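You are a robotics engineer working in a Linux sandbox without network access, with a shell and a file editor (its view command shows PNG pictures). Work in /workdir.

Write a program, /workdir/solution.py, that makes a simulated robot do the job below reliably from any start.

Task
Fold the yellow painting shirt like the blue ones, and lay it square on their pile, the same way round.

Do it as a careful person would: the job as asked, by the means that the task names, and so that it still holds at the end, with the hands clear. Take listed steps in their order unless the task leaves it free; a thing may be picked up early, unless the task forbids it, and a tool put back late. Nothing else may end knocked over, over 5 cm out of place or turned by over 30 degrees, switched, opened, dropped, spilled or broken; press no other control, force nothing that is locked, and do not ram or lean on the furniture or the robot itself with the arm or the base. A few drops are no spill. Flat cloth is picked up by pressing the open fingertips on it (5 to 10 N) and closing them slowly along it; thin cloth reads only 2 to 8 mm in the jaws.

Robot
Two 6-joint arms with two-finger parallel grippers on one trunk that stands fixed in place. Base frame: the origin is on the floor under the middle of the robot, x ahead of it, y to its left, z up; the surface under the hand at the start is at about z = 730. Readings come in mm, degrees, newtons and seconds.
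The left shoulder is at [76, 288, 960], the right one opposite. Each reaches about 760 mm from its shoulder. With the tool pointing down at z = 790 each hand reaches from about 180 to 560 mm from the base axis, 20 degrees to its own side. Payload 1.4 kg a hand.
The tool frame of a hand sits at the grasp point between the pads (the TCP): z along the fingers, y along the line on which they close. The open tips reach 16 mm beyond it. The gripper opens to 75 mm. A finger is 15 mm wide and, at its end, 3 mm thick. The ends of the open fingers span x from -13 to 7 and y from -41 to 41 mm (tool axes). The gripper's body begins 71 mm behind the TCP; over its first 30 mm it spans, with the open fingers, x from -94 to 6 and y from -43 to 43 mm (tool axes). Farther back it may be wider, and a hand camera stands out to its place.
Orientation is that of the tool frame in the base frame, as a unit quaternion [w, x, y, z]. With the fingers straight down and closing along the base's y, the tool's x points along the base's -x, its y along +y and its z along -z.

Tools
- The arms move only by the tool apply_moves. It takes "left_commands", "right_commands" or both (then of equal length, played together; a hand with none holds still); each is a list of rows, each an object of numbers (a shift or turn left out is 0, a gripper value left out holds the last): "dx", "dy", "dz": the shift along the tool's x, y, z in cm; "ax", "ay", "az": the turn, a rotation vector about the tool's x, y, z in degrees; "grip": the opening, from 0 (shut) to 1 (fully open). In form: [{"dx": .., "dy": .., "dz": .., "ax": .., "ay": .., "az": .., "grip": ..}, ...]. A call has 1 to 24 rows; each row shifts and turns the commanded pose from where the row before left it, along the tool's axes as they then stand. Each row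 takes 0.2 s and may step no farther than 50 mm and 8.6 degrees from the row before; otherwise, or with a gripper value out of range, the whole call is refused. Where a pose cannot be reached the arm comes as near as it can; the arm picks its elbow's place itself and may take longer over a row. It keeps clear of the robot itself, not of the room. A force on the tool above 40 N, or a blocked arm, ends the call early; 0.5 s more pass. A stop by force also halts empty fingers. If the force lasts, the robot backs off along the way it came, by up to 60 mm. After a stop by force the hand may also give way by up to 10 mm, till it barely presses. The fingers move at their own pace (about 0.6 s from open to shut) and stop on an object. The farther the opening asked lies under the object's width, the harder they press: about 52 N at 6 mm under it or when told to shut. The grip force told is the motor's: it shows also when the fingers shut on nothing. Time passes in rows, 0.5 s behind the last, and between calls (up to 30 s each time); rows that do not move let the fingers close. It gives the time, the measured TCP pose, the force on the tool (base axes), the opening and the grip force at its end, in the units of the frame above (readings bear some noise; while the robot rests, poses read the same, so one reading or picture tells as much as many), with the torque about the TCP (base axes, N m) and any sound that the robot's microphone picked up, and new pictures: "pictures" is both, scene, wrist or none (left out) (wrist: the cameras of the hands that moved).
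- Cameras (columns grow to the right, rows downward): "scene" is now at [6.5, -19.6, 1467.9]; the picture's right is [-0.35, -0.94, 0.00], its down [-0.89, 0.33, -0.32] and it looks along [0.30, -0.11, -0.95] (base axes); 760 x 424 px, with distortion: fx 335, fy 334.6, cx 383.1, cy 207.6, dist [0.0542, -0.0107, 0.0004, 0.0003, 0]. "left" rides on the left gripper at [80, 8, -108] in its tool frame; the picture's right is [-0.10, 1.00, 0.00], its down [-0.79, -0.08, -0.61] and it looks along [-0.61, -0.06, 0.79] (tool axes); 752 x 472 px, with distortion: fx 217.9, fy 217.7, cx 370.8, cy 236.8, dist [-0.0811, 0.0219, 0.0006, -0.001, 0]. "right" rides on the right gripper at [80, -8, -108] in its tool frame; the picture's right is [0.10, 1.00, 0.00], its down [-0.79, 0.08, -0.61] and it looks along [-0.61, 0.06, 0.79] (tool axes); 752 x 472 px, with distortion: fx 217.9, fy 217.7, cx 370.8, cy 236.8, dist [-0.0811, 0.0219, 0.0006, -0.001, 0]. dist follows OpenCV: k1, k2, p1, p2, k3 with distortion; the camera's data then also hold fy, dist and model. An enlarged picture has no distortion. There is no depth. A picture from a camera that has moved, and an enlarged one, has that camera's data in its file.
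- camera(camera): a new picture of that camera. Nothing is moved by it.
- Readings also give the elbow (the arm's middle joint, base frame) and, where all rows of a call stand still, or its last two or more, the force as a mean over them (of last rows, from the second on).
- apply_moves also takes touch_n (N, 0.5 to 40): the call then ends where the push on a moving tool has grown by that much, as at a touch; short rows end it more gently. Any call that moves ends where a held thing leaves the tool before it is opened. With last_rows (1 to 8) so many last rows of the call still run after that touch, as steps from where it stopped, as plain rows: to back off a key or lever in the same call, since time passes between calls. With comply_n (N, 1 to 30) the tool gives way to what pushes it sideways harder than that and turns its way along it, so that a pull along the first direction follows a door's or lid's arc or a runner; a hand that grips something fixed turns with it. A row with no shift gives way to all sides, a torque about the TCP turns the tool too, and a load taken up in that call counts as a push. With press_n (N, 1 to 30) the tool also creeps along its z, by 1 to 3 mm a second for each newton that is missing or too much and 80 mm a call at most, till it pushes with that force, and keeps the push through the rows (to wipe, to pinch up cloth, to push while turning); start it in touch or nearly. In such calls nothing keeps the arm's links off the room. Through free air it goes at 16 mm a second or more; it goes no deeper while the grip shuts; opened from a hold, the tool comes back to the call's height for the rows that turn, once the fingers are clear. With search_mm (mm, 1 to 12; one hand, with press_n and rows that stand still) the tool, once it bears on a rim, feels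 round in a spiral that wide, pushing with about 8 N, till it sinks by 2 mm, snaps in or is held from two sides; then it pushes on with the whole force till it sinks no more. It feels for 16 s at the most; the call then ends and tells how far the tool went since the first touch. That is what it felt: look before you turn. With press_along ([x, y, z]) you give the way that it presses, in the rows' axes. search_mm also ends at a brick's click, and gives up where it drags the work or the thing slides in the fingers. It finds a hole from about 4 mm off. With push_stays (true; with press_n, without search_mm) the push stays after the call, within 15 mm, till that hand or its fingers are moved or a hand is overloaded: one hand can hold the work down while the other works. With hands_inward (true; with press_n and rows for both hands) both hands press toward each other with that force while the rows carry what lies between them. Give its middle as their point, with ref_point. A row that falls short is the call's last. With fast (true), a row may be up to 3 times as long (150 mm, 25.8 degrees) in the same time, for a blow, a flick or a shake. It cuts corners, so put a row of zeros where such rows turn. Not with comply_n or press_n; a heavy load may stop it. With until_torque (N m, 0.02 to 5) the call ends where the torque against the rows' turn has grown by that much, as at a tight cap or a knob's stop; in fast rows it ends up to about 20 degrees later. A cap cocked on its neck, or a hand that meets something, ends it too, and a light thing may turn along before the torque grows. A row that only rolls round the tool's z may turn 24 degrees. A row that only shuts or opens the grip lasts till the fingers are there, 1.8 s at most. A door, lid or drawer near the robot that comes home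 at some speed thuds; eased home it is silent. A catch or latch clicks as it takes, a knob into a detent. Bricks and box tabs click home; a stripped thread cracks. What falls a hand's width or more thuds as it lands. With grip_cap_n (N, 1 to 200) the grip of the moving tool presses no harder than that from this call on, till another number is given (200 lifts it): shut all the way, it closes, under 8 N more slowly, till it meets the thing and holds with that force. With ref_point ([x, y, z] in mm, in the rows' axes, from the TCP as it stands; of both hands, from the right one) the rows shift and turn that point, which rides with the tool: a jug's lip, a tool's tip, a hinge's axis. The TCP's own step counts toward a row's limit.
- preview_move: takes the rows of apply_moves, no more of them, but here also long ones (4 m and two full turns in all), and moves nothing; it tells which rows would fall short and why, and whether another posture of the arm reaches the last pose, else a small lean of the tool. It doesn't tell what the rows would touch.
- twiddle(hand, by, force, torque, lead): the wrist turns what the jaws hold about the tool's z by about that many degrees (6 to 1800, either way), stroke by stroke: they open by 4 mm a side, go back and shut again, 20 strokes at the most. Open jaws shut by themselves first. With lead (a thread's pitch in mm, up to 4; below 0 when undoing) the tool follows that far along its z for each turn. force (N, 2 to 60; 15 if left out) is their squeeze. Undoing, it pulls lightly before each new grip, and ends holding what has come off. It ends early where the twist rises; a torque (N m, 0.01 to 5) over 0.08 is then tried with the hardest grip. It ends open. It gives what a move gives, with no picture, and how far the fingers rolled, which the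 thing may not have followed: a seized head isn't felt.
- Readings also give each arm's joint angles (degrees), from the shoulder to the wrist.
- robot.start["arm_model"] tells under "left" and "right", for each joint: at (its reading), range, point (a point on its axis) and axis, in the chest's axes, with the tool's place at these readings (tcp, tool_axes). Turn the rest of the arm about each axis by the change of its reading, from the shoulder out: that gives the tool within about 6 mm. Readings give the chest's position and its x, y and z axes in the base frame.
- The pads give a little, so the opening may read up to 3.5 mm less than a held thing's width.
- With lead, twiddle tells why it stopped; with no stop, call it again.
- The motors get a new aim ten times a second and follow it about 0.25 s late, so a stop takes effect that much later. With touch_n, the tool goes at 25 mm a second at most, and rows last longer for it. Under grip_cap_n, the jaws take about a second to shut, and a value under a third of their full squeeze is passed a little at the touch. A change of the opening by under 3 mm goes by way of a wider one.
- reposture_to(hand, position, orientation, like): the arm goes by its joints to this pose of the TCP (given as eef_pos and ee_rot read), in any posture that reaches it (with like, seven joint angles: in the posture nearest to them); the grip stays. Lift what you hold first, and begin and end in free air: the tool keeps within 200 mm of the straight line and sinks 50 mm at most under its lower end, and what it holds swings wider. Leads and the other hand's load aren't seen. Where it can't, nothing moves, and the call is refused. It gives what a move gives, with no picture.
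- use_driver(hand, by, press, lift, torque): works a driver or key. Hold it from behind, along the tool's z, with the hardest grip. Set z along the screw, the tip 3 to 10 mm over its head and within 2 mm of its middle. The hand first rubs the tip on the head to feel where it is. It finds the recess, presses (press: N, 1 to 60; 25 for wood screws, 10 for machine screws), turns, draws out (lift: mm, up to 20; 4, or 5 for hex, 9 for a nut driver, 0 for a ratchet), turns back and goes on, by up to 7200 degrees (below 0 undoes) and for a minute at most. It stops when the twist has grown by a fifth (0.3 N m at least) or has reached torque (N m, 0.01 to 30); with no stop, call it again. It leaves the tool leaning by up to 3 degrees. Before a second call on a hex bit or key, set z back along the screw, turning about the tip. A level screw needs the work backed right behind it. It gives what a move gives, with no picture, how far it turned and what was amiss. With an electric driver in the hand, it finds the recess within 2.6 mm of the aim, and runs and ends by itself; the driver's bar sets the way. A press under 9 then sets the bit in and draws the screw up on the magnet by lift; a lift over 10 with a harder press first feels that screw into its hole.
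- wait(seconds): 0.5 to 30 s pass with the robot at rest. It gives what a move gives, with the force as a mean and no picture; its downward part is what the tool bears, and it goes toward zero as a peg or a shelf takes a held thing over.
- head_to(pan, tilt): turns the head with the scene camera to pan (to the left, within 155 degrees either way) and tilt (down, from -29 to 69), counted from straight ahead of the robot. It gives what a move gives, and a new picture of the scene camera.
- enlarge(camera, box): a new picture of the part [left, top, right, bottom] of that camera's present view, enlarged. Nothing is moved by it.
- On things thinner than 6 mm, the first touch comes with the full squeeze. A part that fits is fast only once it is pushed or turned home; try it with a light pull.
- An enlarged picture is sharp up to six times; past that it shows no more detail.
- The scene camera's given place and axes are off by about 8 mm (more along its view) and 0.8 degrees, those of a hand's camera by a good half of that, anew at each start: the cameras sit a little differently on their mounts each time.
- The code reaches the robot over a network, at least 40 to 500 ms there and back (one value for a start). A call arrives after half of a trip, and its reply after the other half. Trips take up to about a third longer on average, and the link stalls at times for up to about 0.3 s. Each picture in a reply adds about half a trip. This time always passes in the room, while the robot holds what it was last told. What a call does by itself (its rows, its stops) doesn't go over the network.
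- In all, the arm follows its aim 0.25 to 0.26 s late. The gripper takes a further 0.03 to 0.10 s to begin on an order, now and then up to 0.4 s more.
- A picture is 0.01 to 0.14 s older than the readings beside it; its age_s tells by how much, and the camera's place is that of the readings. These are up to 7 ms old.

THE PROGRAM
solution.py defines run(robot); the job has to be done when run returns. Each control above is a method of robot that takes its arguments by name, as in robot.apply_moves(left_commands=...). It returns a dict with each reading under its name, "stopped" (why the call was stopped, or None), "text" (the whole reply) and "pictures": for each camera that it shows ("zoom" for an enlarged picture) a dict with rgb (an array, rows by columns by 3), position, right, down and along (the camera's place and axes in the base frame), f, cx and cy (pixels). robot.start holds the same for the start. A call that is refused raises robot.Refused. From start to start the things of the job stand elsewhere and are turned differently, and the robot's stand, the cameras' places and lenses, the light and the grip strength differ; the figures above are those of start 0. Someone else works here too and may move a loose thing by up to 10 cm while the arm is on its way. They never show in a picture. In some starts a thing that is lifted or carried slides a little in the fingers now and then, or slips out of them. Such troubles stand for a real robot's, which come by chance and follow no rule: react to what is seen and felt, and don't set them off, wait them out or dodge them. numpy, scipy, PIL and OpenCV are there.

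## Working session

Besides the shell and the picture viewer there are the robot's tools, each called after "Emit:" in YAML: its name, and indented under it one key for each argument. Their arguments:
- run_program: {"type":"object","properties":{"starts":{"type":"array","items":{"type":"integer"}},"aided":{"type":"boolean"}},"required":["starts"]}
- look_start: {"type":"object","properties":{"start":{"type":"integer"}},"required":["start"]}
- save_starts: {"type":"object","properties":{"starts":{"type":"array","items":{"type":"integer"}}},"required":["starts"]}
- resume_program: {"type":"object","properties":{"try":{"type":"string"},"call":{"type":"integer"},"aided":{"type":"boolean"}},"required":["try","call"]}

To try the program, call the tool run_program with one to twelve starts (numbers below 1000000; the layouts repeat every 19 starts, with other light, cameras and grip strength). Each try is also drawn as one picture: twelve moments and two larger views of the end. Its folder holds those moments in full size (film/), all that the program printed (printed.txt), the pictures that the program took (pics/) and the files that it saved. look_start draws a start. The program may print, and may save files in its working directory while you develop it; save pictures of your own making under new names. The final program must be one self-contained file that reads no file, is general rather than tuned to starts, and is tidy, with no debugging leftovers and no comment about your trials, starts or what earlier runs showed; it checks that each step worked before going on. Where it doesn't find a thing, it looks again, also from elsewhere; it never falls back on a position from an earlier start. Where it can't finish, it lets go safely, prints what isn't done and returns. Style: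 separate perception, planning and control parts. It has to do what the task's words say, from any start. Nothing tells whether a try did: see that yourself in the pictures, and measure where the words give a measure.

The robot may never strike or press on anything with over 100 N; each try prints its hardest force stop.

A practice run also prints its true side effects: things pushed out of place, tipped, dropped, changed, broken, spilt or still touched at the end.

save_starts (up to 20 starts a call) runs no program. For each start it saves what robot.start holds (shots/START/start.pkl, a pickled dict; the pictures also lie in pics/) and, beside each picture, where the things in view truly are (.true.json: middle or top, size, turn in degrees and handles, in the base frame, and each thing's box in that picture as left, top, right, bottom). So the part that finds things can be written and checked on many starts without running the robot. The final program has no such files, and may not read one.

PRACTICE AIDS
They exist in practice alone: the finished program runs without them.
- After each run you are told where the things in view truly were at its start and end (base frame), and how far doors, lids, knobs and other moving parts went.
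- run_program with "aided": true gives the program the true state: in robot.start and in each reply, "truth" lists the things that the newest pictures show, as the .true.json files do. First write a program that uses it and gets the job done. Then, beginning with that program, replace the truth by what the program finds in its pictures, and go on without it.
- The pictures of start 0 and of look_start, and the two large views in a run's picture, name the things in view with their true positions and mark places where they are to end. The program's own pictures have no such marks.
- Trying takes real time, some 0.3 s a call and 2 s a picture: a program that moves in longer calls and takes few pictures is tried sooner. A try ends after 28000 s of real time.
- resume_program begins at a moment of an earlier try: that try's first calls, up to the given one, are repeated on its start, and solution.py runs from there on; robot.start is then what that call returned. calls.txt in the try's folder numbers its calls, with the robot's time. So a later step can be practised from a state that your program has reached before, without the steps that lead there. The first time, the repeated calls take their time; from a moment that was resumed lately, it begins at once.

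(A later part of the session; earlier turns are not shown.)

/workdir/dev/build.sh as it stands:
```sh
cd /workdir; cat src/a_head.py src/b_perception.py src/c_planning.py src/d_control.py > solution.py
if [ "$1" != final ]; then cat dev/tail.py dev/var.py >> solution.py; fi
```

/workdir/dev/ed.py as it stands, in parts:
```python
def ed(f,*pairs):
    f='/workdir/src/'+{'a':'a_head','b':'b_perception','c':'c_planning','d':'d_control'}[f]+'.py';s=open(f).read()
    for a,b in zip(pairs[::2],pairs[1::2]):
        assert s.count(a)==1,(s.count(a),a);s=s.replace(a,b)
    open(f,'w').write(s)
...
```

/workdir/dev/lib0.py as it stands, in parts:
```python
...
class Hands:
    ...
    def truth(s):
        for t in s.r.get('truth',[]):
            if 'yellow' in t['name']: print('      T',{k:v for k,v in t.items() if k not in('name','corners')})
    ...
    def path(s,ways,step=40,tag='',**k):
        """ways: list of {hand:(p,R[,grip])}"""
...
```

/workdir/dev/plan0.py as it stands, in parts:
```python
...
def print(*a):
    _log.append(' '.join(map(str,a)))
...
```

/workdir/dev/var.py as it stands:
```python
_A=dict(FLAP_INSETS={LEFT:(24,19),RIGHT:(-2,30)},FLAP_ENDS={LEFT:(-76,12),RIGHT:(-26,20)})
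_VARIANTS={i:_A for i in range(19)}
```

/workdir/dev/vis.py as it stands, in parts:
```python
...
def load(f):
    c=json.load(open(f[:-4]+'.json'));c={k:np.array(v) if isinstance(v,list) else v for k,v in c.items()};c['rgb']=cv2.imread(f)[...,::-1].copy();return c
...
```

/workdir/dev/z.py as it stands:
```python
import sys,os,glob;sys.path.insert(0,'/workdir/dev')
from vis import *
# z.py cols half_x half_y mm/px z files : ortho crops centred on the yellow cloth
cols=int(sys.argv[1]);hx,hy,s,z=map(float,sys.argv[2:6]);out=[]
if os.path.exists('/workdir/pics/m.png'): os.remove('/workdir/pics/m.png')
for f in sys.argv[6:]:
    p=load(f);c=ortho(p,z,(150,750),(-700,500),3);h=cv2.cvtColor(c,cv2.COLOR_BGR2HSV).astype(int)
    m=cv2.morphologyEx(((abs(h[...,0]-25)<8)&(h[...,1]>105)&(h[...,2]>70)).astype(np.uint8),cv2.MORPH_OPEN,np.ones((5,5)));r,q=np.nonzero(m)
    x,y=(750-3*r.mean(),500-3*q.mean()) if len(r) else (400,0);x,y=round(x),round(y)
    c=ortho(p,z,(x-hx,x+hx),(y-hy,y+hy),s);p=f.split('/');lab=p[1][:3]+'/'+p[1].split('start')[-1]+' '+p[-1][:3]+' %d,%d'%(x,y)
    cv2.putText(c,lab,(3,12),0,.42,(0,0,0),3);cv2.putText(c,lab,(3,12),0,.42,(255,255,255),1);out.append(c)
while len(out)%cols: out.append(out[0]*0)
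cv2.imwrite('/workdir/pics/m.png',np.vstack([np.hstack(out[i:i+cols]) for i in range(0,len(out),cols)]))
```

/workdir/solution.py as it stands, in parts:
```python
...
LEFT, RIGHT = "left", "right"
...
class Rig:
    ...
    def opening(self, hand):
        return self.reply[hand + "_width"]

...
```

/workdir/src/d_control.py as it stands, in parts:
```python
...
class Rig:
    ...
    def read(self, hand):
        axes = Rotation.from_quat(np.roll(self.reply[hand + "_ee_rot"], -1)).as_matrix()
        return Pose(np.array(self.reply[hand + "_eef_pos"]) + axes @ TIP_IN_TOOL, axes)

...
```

```bash
cd /workdir && cat src/c_planning.py
```

```text
# ======================================================================================
# Planning: the arms
# ======================================================================================

ARM_BASE = {LEFT: np.array([60.0, 300, 960]), RIGHT: np.array([60.0, -300, 960])}
UPPER_ARM, FOREARM, FOREARM_CRANK = 264.0, np.hypot(245, 60), np.arctan2(60, 245)
JOINT_STIFFNESS = np.array([90e3, 90e3, 90e3, 25e3, 25e3, 25e3])  # N mm per radian
UP = np.array([0, 0, 1.0])

# Balls that cover the gripper's body, the wrist and the camera (tool axes), and the radii along the arm.
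TOOL_BALLS = np.array([[-12, 28, -86, 20], [-12, -28, -86, 20], [-76, 28, -86, 20], [-76, -28, -86, 20],
                       [-44, 0, -125, 28], [-44, 0, -166, 30], [35, 0, -115, 12], [87, 0, -117, 27]], float)
RADII = np.r_[TOOL_BALLS[:, 3], 40, 55, 42, 30, 32, 46, 26, 28]

# The leans a hand may choose from: toward its yaw, and to the left of that.
LEANS = np.array([(a, b) for a in range(-44, 85, 4) for b in range(-56, 57, 4) if np.hypot(a - 18, b) <= 67], float)
LEFTMOST_Y = 480
ARMS_APART = np.array([36, 27])   # the room wanted between the arms: truly, and as they read
TURN_STRIDE = 7.5   # the most that a row turns


@dataclass
class Key:
    """A place for the fingertips. The hand is turned by yaw and would like its tips to lean so."""
    tip: np.ndarray
    yaw: float
    lean: np.ndarray = field(default_factory=lambda: np.zeros(2))
    firmness: float = 1.0
    level: bool = False

    def shifted(self, shift):
        return replace(self, tip=self.tip + shift)

    def raised(self, height):
        return self.shifted(height * UP)

    def toward(self, other, share):
        return Key(self.tip + share * (other.tip - self.tip), self.yaw + share * (other.yaw - self.yaw),
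                   self.lean + share * (other.lean - self.lean), min(self.firmness, other.firmness))


PARKED = {LEFT: Key(at((270, 360), 965), 0), RIGHT: Key(at((160, -540), 965), -60)}
OVERLOOKING = {LEFT: Key(at((350, 110), 880), 0), RIGHT: Key(at((350, -110), 880), 0)}


def tool_axes(yaw, leans):
    """Fingers down and turned by yaw, then with their tips leant by each of the leans."""
    upright = Rotation.from_euler("z", yaw, degrees=True).as_matrix() @ np.diag([-1.0, 1, -1])
    return Rotation.from_rotvec(np.asarray(leans) @ [[0, -1, 0], [1, 0, 0]], degrees=True).as_matrix() @ upright


def key_of(pose):
    fingers = pose.axes[:, 2]
    lean = fingers[:2] * np.degrees(np.arccos(min(1, -fingers[2]))) / max(np.hypot(*fingers[:2]), 1e-9)
    turned = tool_axes(0, lean).T @ pose.axes
    return Key(pose.tip, heading_of((turned[0, 0], -turned[1, 0])), lean)


class Postures:
    """How an arm stands with its tips at one point, for each of several tool orientations."""

    def __init__(self, hand, tip, axes):
        axes = axes.reshape(-1, 3, 3)
        base, fingers, tcp = ARM_BASE[hand], axes[:, :, 2], tip - axes @ TIP_IN_TOOL
        wrist = tcp - 166.3 * fingers - 44 * axes[:, :, 0]
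        radius = np.linalg.norm((wrist - base)[:, :2], axis=1, keepdims=True)
        ahead = (wrist - base) * [1, 1, 0] / radius
        across = np.cross(UP, ahead)

        def dot(a, b):
            return (a * b).sum(1, keepdims=True)

        pitch = np.arctan2(-fingers[:, 2:], dot(fingers, ahead))
        wrist_axis = ahead * np.sin(pitch) + UP * np.cos(pitch)
        out, up = radius - 20 - 74 * np.cos(pitch), (wrist - base)[:, 2:] + 74 * np.sin(pitch)
        span = np.clip(np.hypot(out, up), 20, UPPER_ARM + FOREARM - 0.01)
        lift = np.arctan2(out, up) - np.arccos((UPPER_ARM ** 2 + span ** 2 - FOREARM ** 2) / (2 * UPPER_ARM * span))
        bend = np.arccos((span ** 2 - UPPER_ARM ** 2 - FOREARM ** 2) / (2 * UPPER_ARM * FOREARM))
        angles = np.degrees(np.hstack([
            lift, bend + FOREARM_CRANK, pitch - lift - bend - FOREARM_CRANK + np.pi / 2,
            np.arcsin(np.clip(dot(fingers, across), -1, 1)),
            np.arctan2(dot(axes[:, :, 1], wrist_axis), -dot(axes[:, :, 0], wrist_axis))]))
        stretch = (np.degrees(bend) - 16) / 2 - abs(np.hypot(out, up) - span) / 3
        self.margin = np.hstack([angles - [-88, 2, -88, -88, -118], [118, 175, 88, 88, 118] - angles, stretch]).min(1)

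        shoulder = base + 20 * ahead
        elbow = shoulder + UPPER_ARM * (ahead * np.sin(lift) + UP * np.cos(lift))
        knuckle = shoulder + ahead * out + UP * up
        forearm = [elbow + share * (knuckle - elbow) for share in np.linspace(0, 1, 5)]
        self.joint_points = np.stack([base + 0 * wrist, shoulder, elbow, knuckle, wrist, wrist], 1)
        self.joint_axes = np.stack([UP + 0 * wrist, across, across, across, wrist_axis, fingers], 1)
        self.balls = np.concatenate([
            tcp[:, None] + TOOL_BALLS[:, :3] @ axes.transpose(0, 2, 1),
            np.stack([(shoulder + elbow) / 2, *forearm, wrist + 60 * wrist_axis,
                      (wrist + knuckle) / 2 + 70 * wrist_axis], 1)], 1)


SIGHTING_NOISE = (1, 1, 1.5, 0.5, 0.5, 0.4)


class HandError:
    """Why a hand is not where it reads: offsets in its six joints, and a shift of the whole arm."""

    def __init__(self, hand):
        self.hand = hand
        self.causes = np.array([0, 0.4, 0.3, 0.5, 0, 0, 0, 0, 0])
        self.spread = np.diag([1.1, 0.6, 0.6, 2.5, 2, 3, 14, 14, 3]) ** 2
        self.camera = None   # how far its camera sits from the stated place
        self.known = False

    def effects(self, pose):
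        """How each cause shifts the fingertips and turns the tool."""
        arm = Postures(self.hand, pose.tip, pose.axes)
        levers = np.radians(np.cross(arm.joint_axes, pose.tip.reshape(-1, 1, 3) - arm.joint_points))
        return np.hstack([np.dstack([levers, arm.joint_axes]), np.tile(np.eye(3, 6), (len(levers), 1, 1))])

    @staticmethod
    def displaced(pose, error):
        turn = Rotation.from_rotvec(error[:, 3:], degrees=True).as_matrix()
        return Pose(np.squeeze(pose.tip + error[:, :3]), np.squeeze(turn @ pose.axes))

    def as_true(self, read):
        return self.displaced(read, self.causes @ self.effects(read))

    def as_read(self, true):
        nearly = self.displaced(true, -self.causes @ self.effects(true))
        return self.displaced(true, -self.causes @ self.effects(nearly))

    def learn(self, read, true):
        """Weigh a sighting against what is known. The shift may differ a little from place to place."""
        effects, spread = self.effects(read)[0], self.spread + np.diag([0] * 6 + [4, 4, 2])
        gain = spread @ effects @ np.linalg.inv(effects.T @ spread @ effects + np.diag(SIGHTING_NOISE) ** 2)
        self.causes = self.causes + gain @ (true.less(read) - self.causes @ effects)
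        self.spread, self.known = spread - gain @ effects.T @ spread, True


@dataclass
class Room:
    """What is known that bears on the hands' ways."""
    errors: dict
    pile: Rectangle = None

    def resting(self, place):
        """Where cloth rests at this place: on the table, or on the pile."""
        return at(place, PILE_TOP if self.pile.beyond(place) < 10 else CLOTH_Z)

    def arm(self, hand, true):
        """The balls of an arm, as it truly stands and as the robot takes it to stand; and its joints' margin."""
        arms = [Postures(hand, pose.tip, pose.axes) for pose in (true, self.errors[hand].as_read(true))]
        return np.stack([arm.balls for arm in arms], 1), np.min([arm.margin for arm in arms], 0)


def pushing(hand, pose, force):
    """The pose to ask for so that the soft arm stands at this pose and pushes down with this force."""
    arm = Postures(hand, pose.tip, pose.axes)
    levers = np.cross(arm.joint_axes[0], pose.tip - arm.joint_points[0])
    turns = -force * levers[:, 2] / JOINT_STIFFNESS
    return Pose(pose.tip + turns @ levers, Rotation.from_rotvec(turns @ arm.joint_axes[0]).as_matrix() @ pose.axes)


def sight_blockers(hand, pose, opening, own_camera):
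    """Balls round the parts of an arm that may stand in a camera's view."""
    parts = np.array([(x, side * (opening / 2 + y), z, radius) for side in (1, -1) for x, y, z, radius in
                      ((-3, 2, 8, 13), (-3, 3, -8, 16), (-3, 6, -26, 21), (-3, 8, -48, 26),
                       (-20, 25 - opening / 2, -86, 38))] + [(-44, 0, -130, 42)], float)
    gripper = np.c_[pose.tcp + parts[:, :3] @ pose.axes.T, parts[:, 3]]
    if own_camera:
        return gripper
    return np.vstack([gripper, np.c_[Postures(hand, pose.tip, pose.axes).balls[0], RADII]]) + [0, 0, 0, 15]


def trunk_distance(points):
    """How far points are from the plate and from all that is under it."""
    return np.linalg.norm(points - np.clip(points, PLATE[0] * [1, 1, 0], PLATE[1]), axis=-1)


def crowding(room, wanted, scale):
    return 100 * (np.maximum(wanted - room, 0) / scale) ** 2


class Choices:
    """The ways in which a hand can stand at a key, and what each costs."""

    def __init__(self, hand, key, room):
        own_axes = Frame(np.zeros(2), key.yaw).axes
        self.leans = LEANS @ own_axes
        if key.level:
            self.leans = self.leans[LEANS[:, 1] == 0] + (key.lean @ own_axes[1]) * own_axes[1]
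        self.balls, margin = room.arm(hand, Pose(key.tip, tool_axes(key.yaw, self.leans)))
        balls, pile = self.balls[:, 0], room.pile
        off_trunk = trunk_distance(self.balls).min(1)
        off_table = balls[..., 2] - TABLE_Z
        if pile is not None:
            beside = np.maximum(abs(pile.to_own(balls[..., :2])) - [pile.length / 2, pile.width / 2], 0)
            off_table = np.minimum(off_table, np.hypot(np.linalg.norm(beside, axis=2), balls[..., 2] - PILE_TOP))
        self.costs = (crowding(margin, 12, 2)
                      + crowding((off_trunk - RADII).min(1), 28, 4) + crowding((off_table - RADII).min(1), 22, 4)
                      + crowding(LEFTMOST_Y - (balls[..., 1] + RADII).max(1), 20, 10)
                      + 0.2 * key.firmness * ((self.leans - key.lean) ** 2).sum(1))


def arms_crowding(balls, other_balls):
    """What it costs that each of several postures comes near one of the other arm."""
    gaps = [cdist(own.reshape(-1, 3), other).reshape(len(own), -1) - np.add.outer(RADII, RADII).ravel()
            for own, other in zip(balls.swapaxes(0, 1), other_balls)]
    return crowding(np.min(gaps, 2).T, ARMS_APART, 6).max(1)


def easiest_pair(options, room):
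    """Of (key, extra cost) options for each hand, the two that go best together; and their cost."""
    stances = []
    for hand in BOTH:
        found = []
        for key, extra in options[hand]:
            choice = Choices(hand, key, room)
            found += [(cost + extra, replace(key, lean=lean), balls)
                      for cost, lean, balls in zip(choice.costs, choice.leans, choice.balls)]
        stances.append(sorted(found, key=lambda stance: stance[0])[:160])
    costs, keys, balls = zip(*stances[0])
    costs, balls = np.array(costs), np.array(balls)
    totals = np.array([costs + cost + 3 * arms_crowding(balls, other) for cost, _, other in stances[1]])
    right, left = np.unravel_index(totals.argmin(), totals.shape)
    return {LEFT: keys[left], RIGHT: stances[1][right][1]}, float(totals.min())


def cheapest_chain(choices, first_lean, other_balls):
    """One choice for each key, so that the hand is at ease, clear of the other arm and turns smoothly."""
    total, before, trail = np.zeros(1), first_lean[None], []
    for choice, other in zip(choices, other_balls):
        ways = total + 0.4 * ((choice.leans[:, None] - before) ** 2).sum(2)
        trail.append(ways.argmin(1))
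        total, before = ways.min(1) + choice.costs + arms_crowding(choice.balls, other), choice.leans
    chain = [total.argmin()]
    for back in trail[:0:-1]:
        chain.append(back[chain[-1]])
    return chain[::-1]


def choose_poses(now, keys, room):
    """For each moving hand its poses: where it is now, then at each of the keys."""
    moving = list(keys[0])
    choices = {hand: [Choices(hand, key[hand], room) for key in keys] for hand in moving}
    balls = {hand: [choice.balls[choice.costs.argmin()] for choice in choices[hand]] if hand in moving
             else [room.arm(hand, now[hand])[0][0]] * len(keys) for hand in BOTH}
    poses = {}
    for hand in moving * len(moving):
        chain = cheapest_chain(choices[hand], key_of(now[hand]).lean, balls[RIGHT if hand == LEFT else LEFT])
        balls[hand] = [choice.balls[i] for choice, i in zip(choices[hand], chain)]
        poses[hand] = [now[hand]] + [Pose(key[hand].tip, tool_axes(key[hand].yaw, choice.leans[i]))
                                     for key, choice, i in zip(keys, choices[hand], chain)]
    return poses


def plan_route(now, keys, room):
    """Poses close together along the straight lines from key to key."""
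    last, dense = {hand: replace(key_of(now[hand]), firmness=np.inf) for hand in keys[0]}, []
    for key in keys:
        parts = 1 + int(max(max(np.linalg.norm(key[hand].tip - last[hand].tip) / 45,
                                abs(key[hand].yaw - last[hand].yaw) / 16) for hand in key))
        dense += [{hand: last[hand].toward(key[hand], i / parts) for hand in key} for i in range(1, parts)] + [key]
        last = key
    return choose_poses(now, dense, room)


def rows_for(poses, stride):
    """The rows that lead the hands evenly through their poses, at most a stride (mm) in each."""
    turns = {hand: Rotation.from_matrix([pose.axes for pose in way]) for hand, way in poses.items()}
    spans = [np.linalg.norm(np.diff([pose.tip for pose in way], axis=0), axis=1) / stride for way in poses.values()]
    spans += [np.degrees((turn[:-1].inv() * turn[1:]).magnitude()) / TURN_STRIDE for turn in turns.values()]
    clock = np.r_[0, np.cumsum(np.max(spans, 0) + 1e-3)]
    ticks = np.linspace(0, clock[-1], int(np.ceil(clock[-1])) + 1)
    rows = {}
    for hand, way in poses.items():
        turn = Slerp(clock, turns[hand])(ticks)
        tips = np.array([np.interp(ticks, clock, part) for part in np.transpose([pose.tip for pose in way])]).T
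        shifts = turn[:-1].inv().apply(np.diff(tips - turn.apply(TIP_IN_TOOL), axis=0)) / 10
        steps = np.c_[shifts, (turn[:-1].inv() * turn[1:]).as_rotvec(degrees=True)]
        rows[hand] = [dict(zip(("dx", "dy", "dz", "ax", "ay", "az"), map(float, step))) for step in steps]
    return rows


# ======================================================================================
# Planning: the folds
# ======================================================================================

TWISTS = range(-40, 41, 8)   # how far the jaws may stand askew to a fold
RELEASE_LEAN = 30


def grip_options(tip, yaw):
    return [(Key(tip, yaw + twist, level=True), twist ** 2) for twist in TWISTS]


HEM_GRIPS, SHOULDER_GRIPS = (26, 36, 46), (399, 389, 379)   # where the hands may take the fold, from the hem
FIRST_FOLD_PLACE = Frame(np.array([585.0, 30]), -97)
LAY_OUT = ((-360, 335), (-290, 258), (-200, 170), (-90, 80), (-30, 35), (0, 14))
CARRY_TWIST = 8


class FirstFold:
    """The shirt is lifted by its right fold line and laid out face down, with that side on top."""

    def __init__(self, shirt, room):
        self.shirt = shirt
        self.strokes = {hand: at(10 * unit(FIRST_FOLD_PLACE.heading + 90), 0) for hand in BOTH}
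        self.grips, self.cost = easiest_pair({
            hand: [(Key(at(shirt.to_base((along, -FOLD_LINE)), CLOTH_Z), shirt.heading + twist, level=True),
                    0.3 * twist ** 2 + (along - places[0]) ** 2) for along in places for twist in TWISTS]
            for hand, places in ((LEFT, HEM_GRIPS), (RIGHT, SHOULDER_GRIPS))}, room)

    def bar(self, middle, height, heading):
        """Both hands with the fold taut between them."""
        half = np.linalg.norm(self.grips[LEFT].tip - self.grips[RIGHT].tip) / 2
        twists = {hand: key.yaw - self.shirt.heading for hand, key in self.grips.items()}
        twists = {LEFT: twists[LEFT] / 2, RIGHT: max(twists[RIGHT] / 2, CARRY_TWIST)}
        nearest = np.interp(height, (220, 320), PLATE[1, 0] + np.array([58, 20]))
        middle = np.maximum(middle, (nearest + half * abs(unit(heading)[0]), -np.inf))
        return {hand: Key(at(middle + end * half * unit(heading), CLOTH_Z + height), heading + twists[hand])
                for hand, end in zip(BOTH, (-1, 1))}

    def lift(self):
        first = np.mean([key.tip[:2] for key in self.grips.values()], 0)
        last = FIRST_FOLD_PLACE.to_base((0, LAY_OUT[0][0]))
        return [self.bar(first + share * (last - first), height,
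                         self.shirt.heading + share * (FIRST_FOLD_PLACE.heading - self.shirt.heading))
                for share, height in ((0.08, 58), (0.3, 148), (0.62, 268), (0.95, 368), (1, 368))]

    def lay(self):
        return [self.bar(FIRST_FOLD_PLACE.to_base((0, distance)), height, FIRST_FOLD_PLACE.heading)
                for distance, height in LAY_OUT]


FLAP_CORNERS = {LEFT: (-1, -1), RIGHT: (0.15, -1)}   # the ways in which hem corner and sleeve tip stand out
FLAP_INSETS = {LEFT: (24, 19), RIGHT: (-5, 31)}
FLAP_YAWS = {LEFT: (0, 0), RIGHT: (180, 160)}   # as they are taken, and as they are set down
FLAP_ENDS = {LEFT: (-76, 12), RIGHT: (-24, 20)}   # where they are set down: across, and how high
FLAP_ARCHES = {LEFT: 26, RIGHT: 80}
FLAP_STROKES = {LEFT: (0, 55), RIGHT: (0, 70)}
FLAP_REACHES = {LEFT: -158, RIGHT: -256}   # where they lie, across, when the cloth is drawn smooth
FLAP_SLACK = 6   # a corner that falls shorter than this is tucked under, and is not carried so far
HEM_WIDTH = 170


class SecondFold:
    """The other side is taken by hem and sleeve and turned over onto the back."""

    def __init__(self, shirt, outline, room):
        self.shirt = shirt
        self.strokes = {hand: at(FLAP_STROKES[hand] @ shirt.axes, 0) for hand in BOTH}
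        rim = shirt.to_own(outline)
        self.places = {hand: rim[(rim @ FLAP_CORNERS[hand]).argmax()] + FLAP_INSETS[hand] for hand in BOTH}
        self.grips, _ = easiest_pair({
            hand: grip_options(at(shirt.to_base(place), CLOTH_Z), shirt.heading + FLAP_YAWS[hand][0])
            for hand, place in self.places.items()}, room)

    def turned(self, hand, angle):
        along, (last, height) = self.places[hand][0], FLAP_ENDS[hand]
        first = FLAP_REACHES[hand] + FLAP_INSETS[hand][1]
        last -= np.clip(self.places[hand][1] - first - FLAP_SLACK, 0, 25)
        share = (1 - unit(angle)[0]) / 2
        place = self.shirt.to_base((along, first + share * (last - first)))
        yaw = self.grips[hand].yaw + share * (FLAP_YAWS[hand][1] - FLAP_YAWS[hand][0])
        return Key(at(place, CLOTH_Z + height + FLAP_ARCHES[hand] * unit(angle)[1]), yaw,
                   -RELEASE_LEAN * share * self.shirt.axes[1])

    def lay(self):
        return [{hand: self.turned(hand, angle) for hand in BOTH} for angle in range(0, 181, 15)]

    def drawn_to_width(self, left_tip, seen):
        """Where the hands end so that the hem, as it is now seen, gets its width."""
        last, across = self.lay()[-1], at(self.shirt.axes[1], 0)
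        too_wide = 8 if seen is None else np.clip(np.ptp(seen.sides) - HEM_WIDTH, 0, 28)
        last[LEFT] = last[LEFT].shifted(((left_tip - last[LEFT].tip) @ across + 2 * too_wide) * across)
        return last


SIDES = {LEFT: -1, RIGHT: 1}   # of the strip, which lies with its collar to the robot's right
COLLAR_INSETS = {LEFT: (-36, 1), RIGHT: (-36, 17)}   # from the collar's points to the grips
SHOULDER_YAWS = {LEFT: (85, 95), RIGHT: (125, 95)}   # as the shoulders are taken, and as they are laid down
SHOULDER_STROKES = {LEFT: (-45, -8), RIGHT: (-50, 8)}
SHOULDER_MARGINS = {LEFT: 22, RIGHT: 17}   # the least cloth round a grip
SHOULDER_SPREAD = 5
PACKET_END_Y = 110   # the strip is first drawn along till its hem is here, in reach of both hands
DRAW_SLACK = 27
# The way over: from the hem, how high, and the share of the hands' turn. The hem is sighted after the second.
CROSS_WAY = ((230, 130, 0.3), (120, 124, 0.7), (62, 85, 1), (-19, 28, 1))
CROSS_LEAN = 40
CROSS_BIAS = -16   # across, from the lower half to the upper, which shifts back as the packet is towed


class CrossFold:
    """The strip is taken by its shoulders and its upper half turned over onto the lower."""

    def __init__(self, strip, shape, room):
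        self.hem = hem = Frame(strip.to_base((-strip.length / 2, 0)), strip.heading)
        self.strokes = {hand: at(SHOULDER_STROKES[hand] @ hem.axes, 0) for hand in BOTH}
        self.drawn = max(0, hem.origin[1] - PACKET_END_Y)
        self.drawn_hem = Frame(hem.to_base((self.drawn, 0)), hem.heading)
        self.rim = rim = hem.to_own(shape.outline)
        self.places = {}
        for hand, side in SIDES.items():
            half = rim[side * rim[:, 1] > 30]
            collar_point = half[half[:, 0] > half[:, 0].max() - 2].mean(0)
            inward = collar_point + COLLAR_INSETS[hand] - np.outer(range(30), (0, side))
            self.places[hand] = inward[np.argmax(shape.beyond(hem.to_base(inward)) < -SHOULDER_MARGINS[hand])]
        self.grips, _ = easiest_pair({
            hand: grip_options(at(hem.to_base(place), CLOTH_Z + 2), hem.heading + SHOULDER_YAWS[hand][0])
            for hand, place in self.places.items()}, room)

    def turned(self, hand, along, height, share):
        (first, last), grip = SHOULDER_YAWS[hand], self.grips[hand]
        place = self.hem.to_base((along, self.places[hand][1] + SIDES[hand] * SHOULDER_SPREAD))
        return Key(at(place, CLOTH_Z + height), grip.yaw + share * (last - first),
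                   grip.lean + share * CROSS_LEAN * self.hem.axes[0])

    def over(self, along, height, share):
        """Both hands on the way over, so that the collar stays square to the strip."""
        middle = np.mean([place[0] for place in self.places.values()])
        return {hand: self.turned(hand, self.drawn + along + middle - place[0], height, share)
                for hand, place in self.places.items()}

    def draw(self):
        along = [{hand: self.turned(hand, place[0] + farther, height, 0) for hand, place in self.places.items()}
                 for farther, height in ((0, 45), (self.drawn - DRAW_SLACK, 110))]
        return along + [self.over(*place) for place in CROSS_WAY[:2]]

    def lay(self, seen):
        """The rest of the way, to the middle of the hem as it is now seen."""
        sides, chest = side_edges(self.rim, *HEM_STRETCH), side_edges(self.rim, *CHEST_STRETCH)
        strayed = np.zeros(2) if seen is None else np.clip((seen.end, seen.sides[0] - sides[0]), -30, 30)
        shift = at((strayed + (0, sides.mean() - chest.mean() + CROSS_BIAS)) @ self.hem.axes, 0)
        return [{hand: key.shifted(shift) for hand, key in self.over(*place).items()} for place in CROSS_WAY[2:]]


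SPINE_INSET = (20, 22)   # from the packet's fold and from its sides
SPINE_YAWS = {LEFT: -110, RIGHT: -42}
TOW_LEANS = {LEFT: (15, -27), RIGHT: (20, 0)}
TOW_SPREAD = 4   # how far each hand draws the fold taut
TOW_STROKES = {LEFT: (-9, 4), RIGHT: (-9, -8)}
PLACE_BIAS = (11, -7)   # from the pile's middle to the packet's, which settles toward the hands when let go
# The left hand's way in to its last place: beyond it, to its left, how high, and the packet's turn.
TOW_CURVE = ((95, 58, 100, 60), (82, 34, 102, 45), (68, 17, 102, 30), (53, 6, 98, 15), (38, 0, 90, 0), (20, 0, 78, 0))
END_HEIGHT = 68
TRAILS_SHORT = 8   # how far the packet lies short of its place at the end of that way


class Tow:
    """The packet is taken by its fold, drawn low over the table and in a curve up onto the pile."""

    def __init__(self, packet, room):
        self.packet = packet
        self.places = {hand: np.array([SPINE_INSET[0] - packet.length / 2, side * (SPINE_INSET[1] - packet.width / 2)])
                       for hand, side in SIDES.items()}
        self.grips, _ = easiest_pair({
            hand: grip_options(room.resting(packet.to_base(place)) + 5 * UP, packet.heading + SPINE_YAWS[hand])
            for hand, place in self.places.items()}, room)
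        self.places = {hand: place - (0, SIDES[hand] * TOW_SPREAD) for hand, place in self.places.items()}
        self.strokes = {hand: at(TOW_STROKES[hand] @ room.pile.axes, 0) for hand in BOTH}

    def hands(self, packet, height):
        """Where the hands are when they hold the packet at this place."""
        turn = Frame(np.zeros(2), packet.heading - self.packet.heading)
        return {hand: Key(at(packet.to_base(self.places[hand]), CLOTH_Z + height), grip.yaw + turn.heading,
                          turn.to_base(grip.lean) + TOW_LEANS[hand] @ packet.axes)
                for hand, grip in self.grips.items()}

    def led_by_left(self, place, height, heading):
        return self.hands(Frame(Frame(place, heading).to_base(-self.places[LEFT]), heading), height)

    def goal(self, pile, short=0):
        """Where the packet is to lie on the pile, or this far short of that."""
        return replace(self.packet, origin=pile.to_base(np.add(PLACE_BIAS, (short, 0))), heading=pile.heading)

    def toward(self, pile):
        """The way to the pile: straight to that part of the curve which lies ahead, then along it."""
        end, first = Frame(self.goal(pile).to_base(self.places[LEFT]), pile.heading), self.grips[LEFT].tip[:2]
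        curve = [(end.to_base(place), height, min(self.packet.heading, end.heading + turn) if turn else end.heading)
                 for *place, height, turn in TOW_CURVE
                 if np.linalg.norm(place) <= max(np.linalg.norm(first - end.origin), TOW_CURVE[-1][0])]
        (entry, _, heading), lowest = curve[0], max(grip.tip[2] for grip in self.grips.values()) - CLOTH_Z + 30
        line = [(first + share * (entry - first), max(height, lowest), heading + rest * (self.packet.heading - heading))
                for share, height, rest in ((0.1, 40, 0.9), (0.55, 88, 0.3))]
        return [self.led_by_left(*place) for place in line + curve]
```

```bash
cd /workdir && cat dev/judge.py dev/t13.py dev/t17.py dev/ed.py dev/tail.py; ls runs | tail -5; ls runs/036* | head -20
```

```text
# judge.py RUN : measure the end state of clean runs from their pictures
from hv import *
np.set_printoptions(precision=0,suppress=True,linewidth=200)
def view(f): j=json.load(open(f[:-4]+'.json'));j['rgb']=cv2.imread(f)[...,::-1];return M.View(j)
out=[]
for d in dirs(sys.argv[1]):
    Z=sorted(glob.glob(d+'/pics/*zoom.png'));o=view(Z[2]);sc=M.recognise_shirt(o,NOB,FAR).scale;cam=view(sorted(glob.glob(d+'/pics/*scene.png'))[1])
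    sh=cam.axes[2]*(cam.position[2]-732)*(1/sc-1)/cam.axes[2,2]
    b,e=view(Z[1]),view(Z[-1]);b.position+=sh;e.position+=sh
    P=M.fit_rectangle(M.find_cloth(b,M.BLUE_HUE,M.PILE_HEIGHTS),0);P.width+=10;s=M.recognise_shirt(e,NOB,P)
    if s is None or s.stage!=M.STACKED: print(d[-4:],'NOT STACKED');continue
    k=s.frame;rim=s.shape.outline;r=k.to_own(rim);c=abs(P.to_own(k.surroundings(0)))-(P.length/2,P.width/2);col=(r[:,0]>k.length/2)
    print(d[-4:],'pile %dx%d shirt %dx%d full %s turn %+.0f worst corner %d out %d collar %d'%(P.length,P.width,k.length,k.width,np.ptp(r,axis=0),k.heading-P.heading,abs(c).max(),k.beyond(rim[~col]).max(),k.beyond(rim[col]).max()))
    im=ortho(e,M.Frame(P.origin,P.heading-90),785,(-135,135),(-150,150),.85)
    q=np.array([((135+v*P.width/2)/.85,(150+u*P.length/2)/.85) for u,v in((1,1),(1,-1),(-1,-1),(-1,1))],np.int32);cv2.polylines(im,[q],True,(255,0,255),1)
    cv2.putText(im,d.split('start')[-1],(3,14),0,.5,(0,0,0),3);cv2.putText(im,d.split('start')[-1],(3,14),0,.5,(255,255,255),1);out.append(im)
sheet(out,6)
# t13.py run/start ... : strip, left camera in mid cross fold, packet
import sys,glob,subprocess,cv2,numpy as np
rows=[]
for a in sys.argv[1:]:
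    r,s=a.split('/');d=f'runs/{r}_start{s}/pics/';P=sorted(glob.glob(d+'*.png'));Z=[p for p in P if 'zoom' in p]
    st,pk=Z[8],Z[10];L=[p for p in P if 'left' in p and st<p<pk][1]
    subprocess.run(['python3','dev/z.py','1','125','250','1','735',st]);A=cv2.imread('pics/m.png')[:,200:]
    subprocess.run(['python3','dev/z.py','1','125','135','1','750',pk]);C=cv2.imread('pics/m.png')
    B=cv2.resize(cv2.imread(L),(398,250),interpolation=cv2.INTER_AREA);cv2.putText(B,a,(3,14),0,.5,(0,0,255),2)
    rows.append(np.hstack([A,B,C]))
while len(rows)%2: rows.append(rows[0]*0)
cv2.imwrite('pics/m.png',np.vstack([np.hstack(rows[i:i+2]) for i in range(0,len(rows),2)]))
import sys,types,glob,re,json,pickle,cv2,numpy as np
np.set_printoptions(precision=0,suppress=True,linewidth=250)
M=types.ModuleType('sol');sys.modules['sol']=M
exec(''.join(open(f'/workdir/src/{f}.py').read() for f in('a_head','b_perception','c_planning','d_control')),M.__dict__)
def view(f): j=json.load(open(f[:-4]+'.json'));j['rgb']=cv2.imread(f)[...,::-1];return M.View(j)
I=lambda a:' '.join('%4d'%x for x in np.ravel(a))
R=[]
for d in sorted(sum([glob.glob(f'runs/{r}_*') for r in sys.argv[1:]],[])):
    t=open(d+'/log.txt').read();S=eval(re.search(r'_STATE= (.*)\nSURVEY \d+ a strip',t)[1]);N={m[2]:int(m[1]) for m in re.finditer(r'SURVEY (\d+) (.*)',t)}
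    T={q[0]:q[1] for q in pickle.load(open(d+'/truth.pkl','rb'))}
    v=view(sorted(glob.glob(d+'/pics/*zoom.png'))[8]);v.position+=S[0]
    E={h:M.HandError(h) for h in M.BOTH}
    for h,c in zip(M.BOTH,S[1]): E[h].causes=np.array(c[0])
    room=M.Room(E,M.Rectangle(np.array([350,-450.]),0,215,180));s=M.recognise_shirt(v,np.array([[0,0,0,1.]]),room.pile);L=[]
    for a in (-99,27):
        M.ARMS_APART=np.array([36,a]);c=M.CrossFold(s.frame,s.shape,room);L.append(np.r_[c.grips['left'].lean,c.grips['left'].yaw-s.frame.heading,c.grips['right'].lean])
    st,pk=T[N['a strip']],T[N['folded']];u=t[t.index('a strip\n'):];w=re.search(r'carry/fold_across.*?w([\d.]+)',u)[1];miss=np.array(re.search(r'miss \[(.*?)\]',u)[1].split(),float)
    lh=np.array(re.search(r'locate_hand \[(.*?)\]',u)[1].split(),float)
    e=T[N['on the pile']];sl=np.array(e['own_corners'][3][:2])-e['centre'][:2]
    tip=M.Frame(np.array(st['neck'][:2]),s.frame.heading).to_own(st['own_corners'][3][:2])
    R.append((sl[1]-sl[0],'%s sl%s | w%s tip%s W%d| x%s | lean%s d%s | miss%s seen%s'%(d[5:8]+'/'+d[-3:],I(sl),w,I(tip),s.frame.width,I(c.grips['left'].tip[0]),I(L[1][:3]),I(abs(L[1]-L[0]).max()),I(miss),I(lh[:2]))))
for _,l in sorted(R): print(l)
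def ed(f,*pairs):
    f='/workdir/src/'+{'a':'a_head','b':'b_perception','c':'c_planning','d':'d_control'}[f]+'.py';s=open(f).read()
    for a,b in zip(pairs[::2],pairs[1::2]):
        assert s.count(a)==1,(s.count(a),a);s=s.replace(a,b)
    open(f,'w').write(s)
def between(f,a,b,new):
    f='/workdir/src/'+{'a':'a_head','b':'b_perception','c':'c_planning','d':'d_control'}[f]+'.py';s=open(f).read()
    assert s.count(a)==1,(s.count(a),a);i=s.index(a);j=s.index(b,i) if b else len(s);open(f,'w').write(s[:i]+new+s[j:])


# ---------------- development wrapper
np.set_printoptions(precision=1,suppress=True,linewidth=200)
_LOG=[]
def _log(*a): _LOG.append(' '.join(map(str,a)))
_HEM=[(174.5,-93.5),(185,96),(240.5,8.5),(258.5,13.5),(209,-4),(258,85.5),(198.5,-24),(189,70.5),(230,50.5),(187.5,108),(219,135.5),(212.5,54),(215,-93),(183,181),(241,28.5),(177.5,41.5),(274,91),(229.5,170),(249,53)]
class _Spy:
    def __init__(s,r): s.r=r;s.start=r.start;s.Refused=r.Refused;s.n=0;s.T=[]
    def __getattr__(s,name):
        def f(**k):
            import sys
            r=getattr(s.r,name)(**k);s.n+=1;fr=sys._getframe(1);tags=[]
            while fr and len(tags)<7: tags.append(fr.f_code.co_name);fr=fr.f_back
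            tags=[t for t in tags if t not in('play','go_through','follow','run','<dictcomp>','<genexpr>','<listcomp>','_pr','_l','_s')][:2]
            if name=='apply_moves':
                _log(s.n,'%.0fs'%r['t'],'/'.join(tags),*[f"| {h[0]} {np.round(r[h+'_eef_pos'])} F{np.round(r[h+'_contact_force'])} w{r[h+'_width']}" for h in BOTH if h+'_commands' in k])
                for l in r['text'].split('\n'):
                    if not l.startswith(('t:','left_','right_','chest','head pan','right joints','left joints','pictures','stops so far')): _log('      >',l[:200])
            if name=='enlarge':
                for t in r.get('truth',[]):
                    if 'yellow' in t['name']: s.T.append((s.n,t,[(u['centre'][:2],u['yaw']) for u in r['truth'] if 'folded' in u['name'] and u['centre'][2]>750]))
            return r
        return f
def _wrap(name,show):
    g=globals()[name]
    def f(*a,**k):
        r=g(*a,**k);_log('    ',name,show(r,*a));return r
    globals()[name]=f
_wrap('locate_hand',lambda r,v,g,*a:'%s %s q%.2f'%(r[0].tip-g.tip,Rotation.from_matrix(r[0].axes@g.axes.T).as_rotvec(degrees=True),r[1]))
_wrap('fit_rectangle',lambda r,s,*a:'%s %s h%.1f %.0fx%.0f'%('Y' if s.hue==YELLOW_HUE else 'B',r.origin,r.heading,r.length,r.width))
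_wrap('fit_cut',lambda r,*a:'%s h%.1f s%.3f q%.2f'%(r[0].origin,r[0].heading,r[1],r[2]))
_wrap('camera_shift',lambda r,*a:r)
_survey=Job.survey
_STATE=None
def _s(self,*a):
    global _STATE
    r=self.rig
    if _STATE:
        r.scene_shift=np.array(_STATE[0])
        for h,v in zip(BOTH,_STATE[1]): e=r.errors[h];e.causes,e.camera=map(np.array,v);e.known=True;e.spread=np.diag([.2]*6+[1]*3)**2
        _STATE=None
    v=_survey(self,*a)
    try: _log('_STATE=',[r.scene_shift.round(1).tolist(),[[e.causes.round(2).tolist(),e.camera.round(1).tolist()] for e in r.errors.values()]])
    except Exception: pass
    if v: _log('SURVEY',r.robot.n,v.stage)
    return v
Job.survey=_s
_lg=Rig.let_go;_PICS=True
def _l(self,*a,**k):
    if _PICS:
        for h in BOTH: self.robot.camera(camera=h)
        _log('HELD',self.robot.n)
    return _lg(self,*a,**k)
Rig.let_go=_l
_pd=Rig.put_down
def _p(self):
    import sys;_log('TROUBLE',sys.exc_info()[1]);return _pd(self)
Rig.put_down=_p
_SEEN=[];_sight=Rig.sight;_lh=locate_hand;_CUR={}
def _sg(self,hand,shape,pressed=None):
    _CUR.update(q=self.reply[hand+'_joint angles'],hand=hand,shape=shape,read=self.read(hand),pressed=pressed);return _sight(self,hand,shape)
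def locate_hand(view,guess,shape,balls,doubt):
    r=_lh(view,guess,shape,balls,doubt);v=dict(view.__dict__);v['rgb']=cv2.imencode('.png',view.rgb)[1]
    _SEEN.append(dict(q=_CUR['q'],hand=_CUR['hand'],pressed=_CUR['pressed'],read=(_CUR['read'].tip,_CUR['read'].axes),view=v,guess=(guess.tip,guess.axes),shape=(shape.hue,shape.heights,[shape.outline],shape.holes),balls=balls,doubt=doubt));return r
Rig.sight=_sg
_pf=Rig.touch
def _pr(self,grips,*a):
    r=_pf(self,grips,*a);_log('     miss',*[(self.true(h).tip-k.tip) for h,k in grips.items()],'elbow',*[self.reply[h+'_joint angles'][3] for h in grips]);return r
Rig.touch=_pr
_wrap('fit_trailing',lambda r,g,rim:'%s n%d %s'%(r,len(rim),(g.origin,round(g.heading,1),round(g.length),round(g.width))))
_wrap('recognise_shirt',lambda r,*a:r and (r.stage,int(r.shape.area)))
_run=run
def run(robot):
    import pickle,traceback
    y=[t for t in robot.start.get('truth',[]) if 'yellow' in t['name']]
    if y:
        lay=int(np.linalg.norm(np.array(_HEM)-np.mean(y[0]['own_corners'][:2],0)[:2],axis=1).argmin());v=_VARIANTS.get(lay,{});globals().update(v);_log('layout',lay)
    spy=_Spy(robot)
    try: _run(spy)
    except Exception: _log(traceback.format_exc());print(traceback.format_exc()[-300:])
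    finally:
        if hasattr(robot,'twiddle'): open('log.txt','w').write('\n'.join(_LOG)+'\n');pickle.dump(spy.T,open('truth.pkl','wb'));pickle.dump(_SEEN,open('seen.pkl','wb'))
_wrap('side_edges',lambda r,*a:r)
def _le(r,pile,view):
    b=find_cloth(view,BLUE_HUE,PILE_HEIGHTS)
    return 'none' if b is None else '%s area %d %s'%(r,b.area,np.percentile(pile.beyond(b.outline),(90,100)))
_wrap('lies_elsewhere',_le)
039_start505
039_start506
039_start508
039_start511
039_start512
runs/036_start1995:
calls.txt
film
film.png
pics
printed.txt
solution.py

runs/036_start1996:
calls.txt
film
film.png
pics
printed.txt
solution.py

runs/036_start1997:
calls.txt
film
film.png
```

```bash
cd /workdir && sed -n 1,200p runs/036_start1998/calls.txt | cut -c1-170 | head -120; ls runs | cut -c1-3 | uniq -c | tail -16
```

```text
1 4.7 s apply_moves
2 5.8 s head_to
3 5.9 s enlarge
4 6.1 s enlarge
5 6.4 s enlarge
6 12.9 s apply_moves
7 13.0 s camera
8 13.4 s camera
9 19.1 s apply_moves
10 19.2 s enlarge
11 19.4 s enlarge
12 28.5 s apply_moves
13 28.6 s camera
14 29.1 s camera
15 30.9 s apply_moves
16 32.6 s apply_moves
17 33.5 s apply_moves
18 34.9 s apply_moves
19 36.1 s apply_moves
20 44.5 s apply_moves
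21 51.9 s apply_moves
22 53.2 s apply_moves
23 55.6 s apply_moves
24 61.8 s apply_moves
25 61.8 s enlarge
26 62.0 s enlarge
27 70.4 s apply_moves
28 70.4 s camera
29 71.1 s camera
30 72.8 s apply_moves
31 74.0 s apply_moves
32 74.8 s apply_moves
33 76.7 s apply_moves
34 77.6 s apply_moves
35 82.7 s apply_moves
36 82.8 s camera
37 83.9 s apply_moves
38 86.0 s apply_moves
39 88.4 s apply_moves
40 95.6 s apply_moves
41 95.7 s enlarge
42 95.8 s enlarge
43 103.0 s apply_moves
44 103.1 s camera
45 103.6 s camera
46 105.3 s apply_moves
47 106.7 s apply_moves
48 107.7 s apply_moves
49 109.1 s apply_moves
50 110.0 s apply_moves
51 116.0 s apply_moves
52 116.1 s camera
53 119.2 s apply_moves
54 120.0 s apply_moves
55 121.8 s apply_moves
56 124.3 s apply_moves
57 133.0 s apply_moves
58 133.1 s enlarge
59 133.3 s enlarge
60 133.6 s enlarge
61 133.7 s enlarge
62 141.6 s apply_moves
63 141.7 s camera
64 142.6 s camera
65 144.5 s apply_moves
66 145.9 s apply_moves
67 146.8 s apply_moves
68 148.2 s apply_moves
69 149.3 s apply_moves
70 149.4 s enlarge
71 158.4 s apply_moves
72 161.0 s apply_moves
73 161.9 s apply_moves
74 162.0 s enlarge
75 164.0 s apply_moves
76 164.8 s apply_moves
77 166.3 s apply_moves
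78 168.4 s apply_moves
79 176.3 s apply_moves
80 176.4 s enlarge
81 176.6 s enlarge
     12 024
     12 025
     12 026
     12 027
     12 028
     12 029
     12 030
     12 031
     12 032
      1 033
      1 034
      1 035
     12 036
     12 037
     12 038
     12 039
```

```bash
cd /workdir && cat > dev/t18.py <<'E'
import sys,glob,re,pickle,numpy as np
R=[]
for d in sorted(sum([glob.glob(f'runs/{r}_*') for r in sys.argv[1:]],[])):
    try:
        t=open(d+'/log.txt').read();N={m[2]:int(m[1]) for m in re.finditer(r'SURVEY (\d+) (.*)',t)}
        T={q[0]:q[1] for q in pickle.load(open(d+'/truth.pkl','rb'))}
        u=t[t.index('a strip\n'):];v=u[:u.index('carry/fold_across')]
        ws=[m for m in re.findall(r'shut/pinch \| l .*?w([\d.]+)',v)][2::3]
        w=re.findall(r'carry/fold_across \| l.*?w([\d.]+)',u)
        e=T[N['on the pile']];sl=np.array(e['own_corners'][3][:2])-e['centre'][:2]
        R.append((sl[1]-sl[0],d[5:8]+'/'+d[-3:],ws,w))
    except Exception as x: print(d,x)
for r in sorted(R): print('%4d'%r[0],*r[1:])
E
python3 dev/t18.py 026 027 028 032 038 039
```

```text
runs/032_start405 'on the pile'
 -93 039/497 ['2.2', '2.5', '5.8'] ['5.8', '5.7']
 -86 028/160 ['1.8', '4.0'] ['4.0', '4.0']
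 -83 039/511 ['4.3'] ['4.3', '4.0']
 -75 028/153 ['3.2'] ['3.2', '3.2']
 -62 027/129 ['0.0', '2.9'] ['2.9', '2.9']
 -61 028/156 ['0.0', '2.2'] ['2.2', '2.2']
 -60 028/158 ['3.0'] ['2.8', '2.8']
 -55 039/504 ['3.1'] ['2.7', '2.7']
 -47 028/155 ['1.9', '3.8'] ['3.8', '3.8']
 -43 038/502 ['2.4', '4.2'] ['4.0', '4.0']
 -42 026/123 ['3.5'] ['3.2', '3.2']
 -41 028/159 ['3.1'] ['3.0', '3.0']
 -40 026/119 ['2.0', '4.0'] ['4.0', '4.0']
 -39 028/154 ['1.9', '4.3'] ['4.0', '4.0']
 -38 028/169 ['2.8'] ['2.8', '2.8']
 -35 027/130 ['2.2'] ['2.2', '2.2']
 -33 028/152 ['1.9', '3.6'] ['3.4', '3.4']
 -33 038/496 ['2.1', '3.9'] ['3.7', '3.7']
 -31 032/404 ['3.8'] ['3.6', '3.6']
 -29 038/506 ['2.1', '3.8'] ['3.8', '3.8']
 -28 026/120 ['3.1'] ['2.9', '2.9']
 -27 039/505 ['1.7', '4.3'] ['4.0', '4.0']
 -26 032/403 ['2.6', '4.4'] ['4.1', '4.1']
 -25 032/407 ['2.8', '4.6'] ['4.4', '4.4']
 -23 027/128 ['2.9'] ['2.9', '2.9']
 -23 032/400 ['3.0', '4.2'] ['3.9', '3.9']
 -16 026/114 ['2.6'] ['2.3', '2.0']
 -14 038/505 ['2.0', '2.0', '4.6'] ['4.6', '4.6']
  -6 032/401 ['1.9', '6.1'] ['3.8', '3.6']
  -6 032/413 ['2.9', '4.3'] ['4.0', '4.0']
  -4 032/412 ['2.2', '5.1'] ['5.0', '4.8']
  -3 039/508 ['1.7', '4.6'] ['4.3', '4.3']
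   1 027/150 ['2.3'] ['2.3', '2.3']
   2 026/122 ['5.8'] ['5.4', '5.4']
   3 026/118 ['2.6'] ['2.6', '2.6']
   5 039/503 ['2.1', '2.3', '3.1'] ['3.1', '3.1']
  11 032/409 ['4.1'] ['4.1', '4.0']
  12 038/511 ['3.0'] ['2.6', '2.6']
  13 026/117 ['2.1'] ['2.1', '2.1']
  16 038/497 ['3.8'] ['3.6', '3.4']
  18 038/499 ['3.5'] ['3.5', '3.2']
  19 026/116 ['2.5'] ['2.4', '2.4']
  29 028/161 ['2.5'] ['2.5', '2.5']
  31 039/512 ['3.2'] ['3.2', '3.2']
  37 032/402 ['4.4'] ['4.0', '4.0']
  40 027/126 ['3.2'] ['3.2', '3.2']
  41 038/501 ['3.8'] ['3.7', '3.7']
  41 038/503 ['2.6', '4.7'] ['4.7', '4.7']
  43 028/157 ['3.7'] ['3.7', '3.7']
  53 039/506 ['3.4'] ['3.4', '3.4']
  55 026/115 ['3.2'] ['2.3', '2.3']
  56 026/113 ['2.1'] ['2.1', '2.1']
  56 027/134 ['3.2'] ['3.1', '3.1']
  57 026/121 ['3.3'] ['3.3', '3.0']
  58 032/408 ['4.2'] ['3.8', '3.8']
  62 027/127 ['3.5'] ['3.5', '3.2']
  62 028/162 ['3.6'] ['3.6', '3.6']
  62 039/499 ['1.6', '2.8'] ['2.5', '2.5']
  62 039/502 ['3.0'] ['2.8', '2.8']
  67 039/496 ['2.9'] ['2.9', '2.9']
  69 038/508 ['1.7', '4.3'] ['4.3', '4.0']
  75 026/112 ['2.2'] ['2.2', '2.2']
  77 038/504 ['3.1'] ['3.1', '3.1']
  82 027/131 ['3.5'] ['3.4', '3.2']
  83 038/512 ['1.8', '2.5', '2.9'] ['2.9', '2.9']
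  84 039/501 ['3.0'] ['1.9', '1.9']
  90 027/140 ['2.5'] ['2.5', '2.5']
  92 027/124 ['2.6'] ['2.6', '2.6']
  99 032/406 ['3.2'] ['2.8', '2.8']
 133 027/125 ['3.0'] ['2.7', '2.7']
 170 027/138 ['3.6'] ['3.6', '3.3']
```

```bash
cd /workdir && python3 - <<'E'
import sys;sys.path.insert(0,'dev')
from ed import ed
ed('d','''        for attempt in range(4):
''','''        for attempt, share in enumerate(PINCH_DEMANDS):
''','self.opening(hand) < thinnest[hand] - 0.2 * attempt}','self.opening(hand) < share * thinnest[hand]}',
'WIGGLE = 0.12\n','WIGGLE = 0.12\nPINCH_DEMANDS = (1, 0.93, 0.86, 0.75)   # for each attempt, the share of the wanted thickness that will do\n',
'STRIP: (38, {LEFT: 2.9,','STRIP: (38, {LEFT: 3.9,')
E
echo '_VARIANTS={}' > dev/var.py; sh dev/build.sh; cat dev/dryall.sh; python3 -c "import ast;ast.parse(open('solution.py').read())"
```

```text
cd /workdir; export OMP_NUM_THREADS=1
python3 dev/dry2.py ${1:-0 1 2 3 4 5 6 7 8 9} > /tmp/a.txt 2>&1 & python3 dev/dry2.py ${2:-10 11 12 13 14 15 16 17 18} > /tmp/b.txt 2>&1; wait; cat /tmp/a.txt /tmp/b.txt | awk '{k=$1" "$2" "$3} k!=p{print} {p=k}'
```

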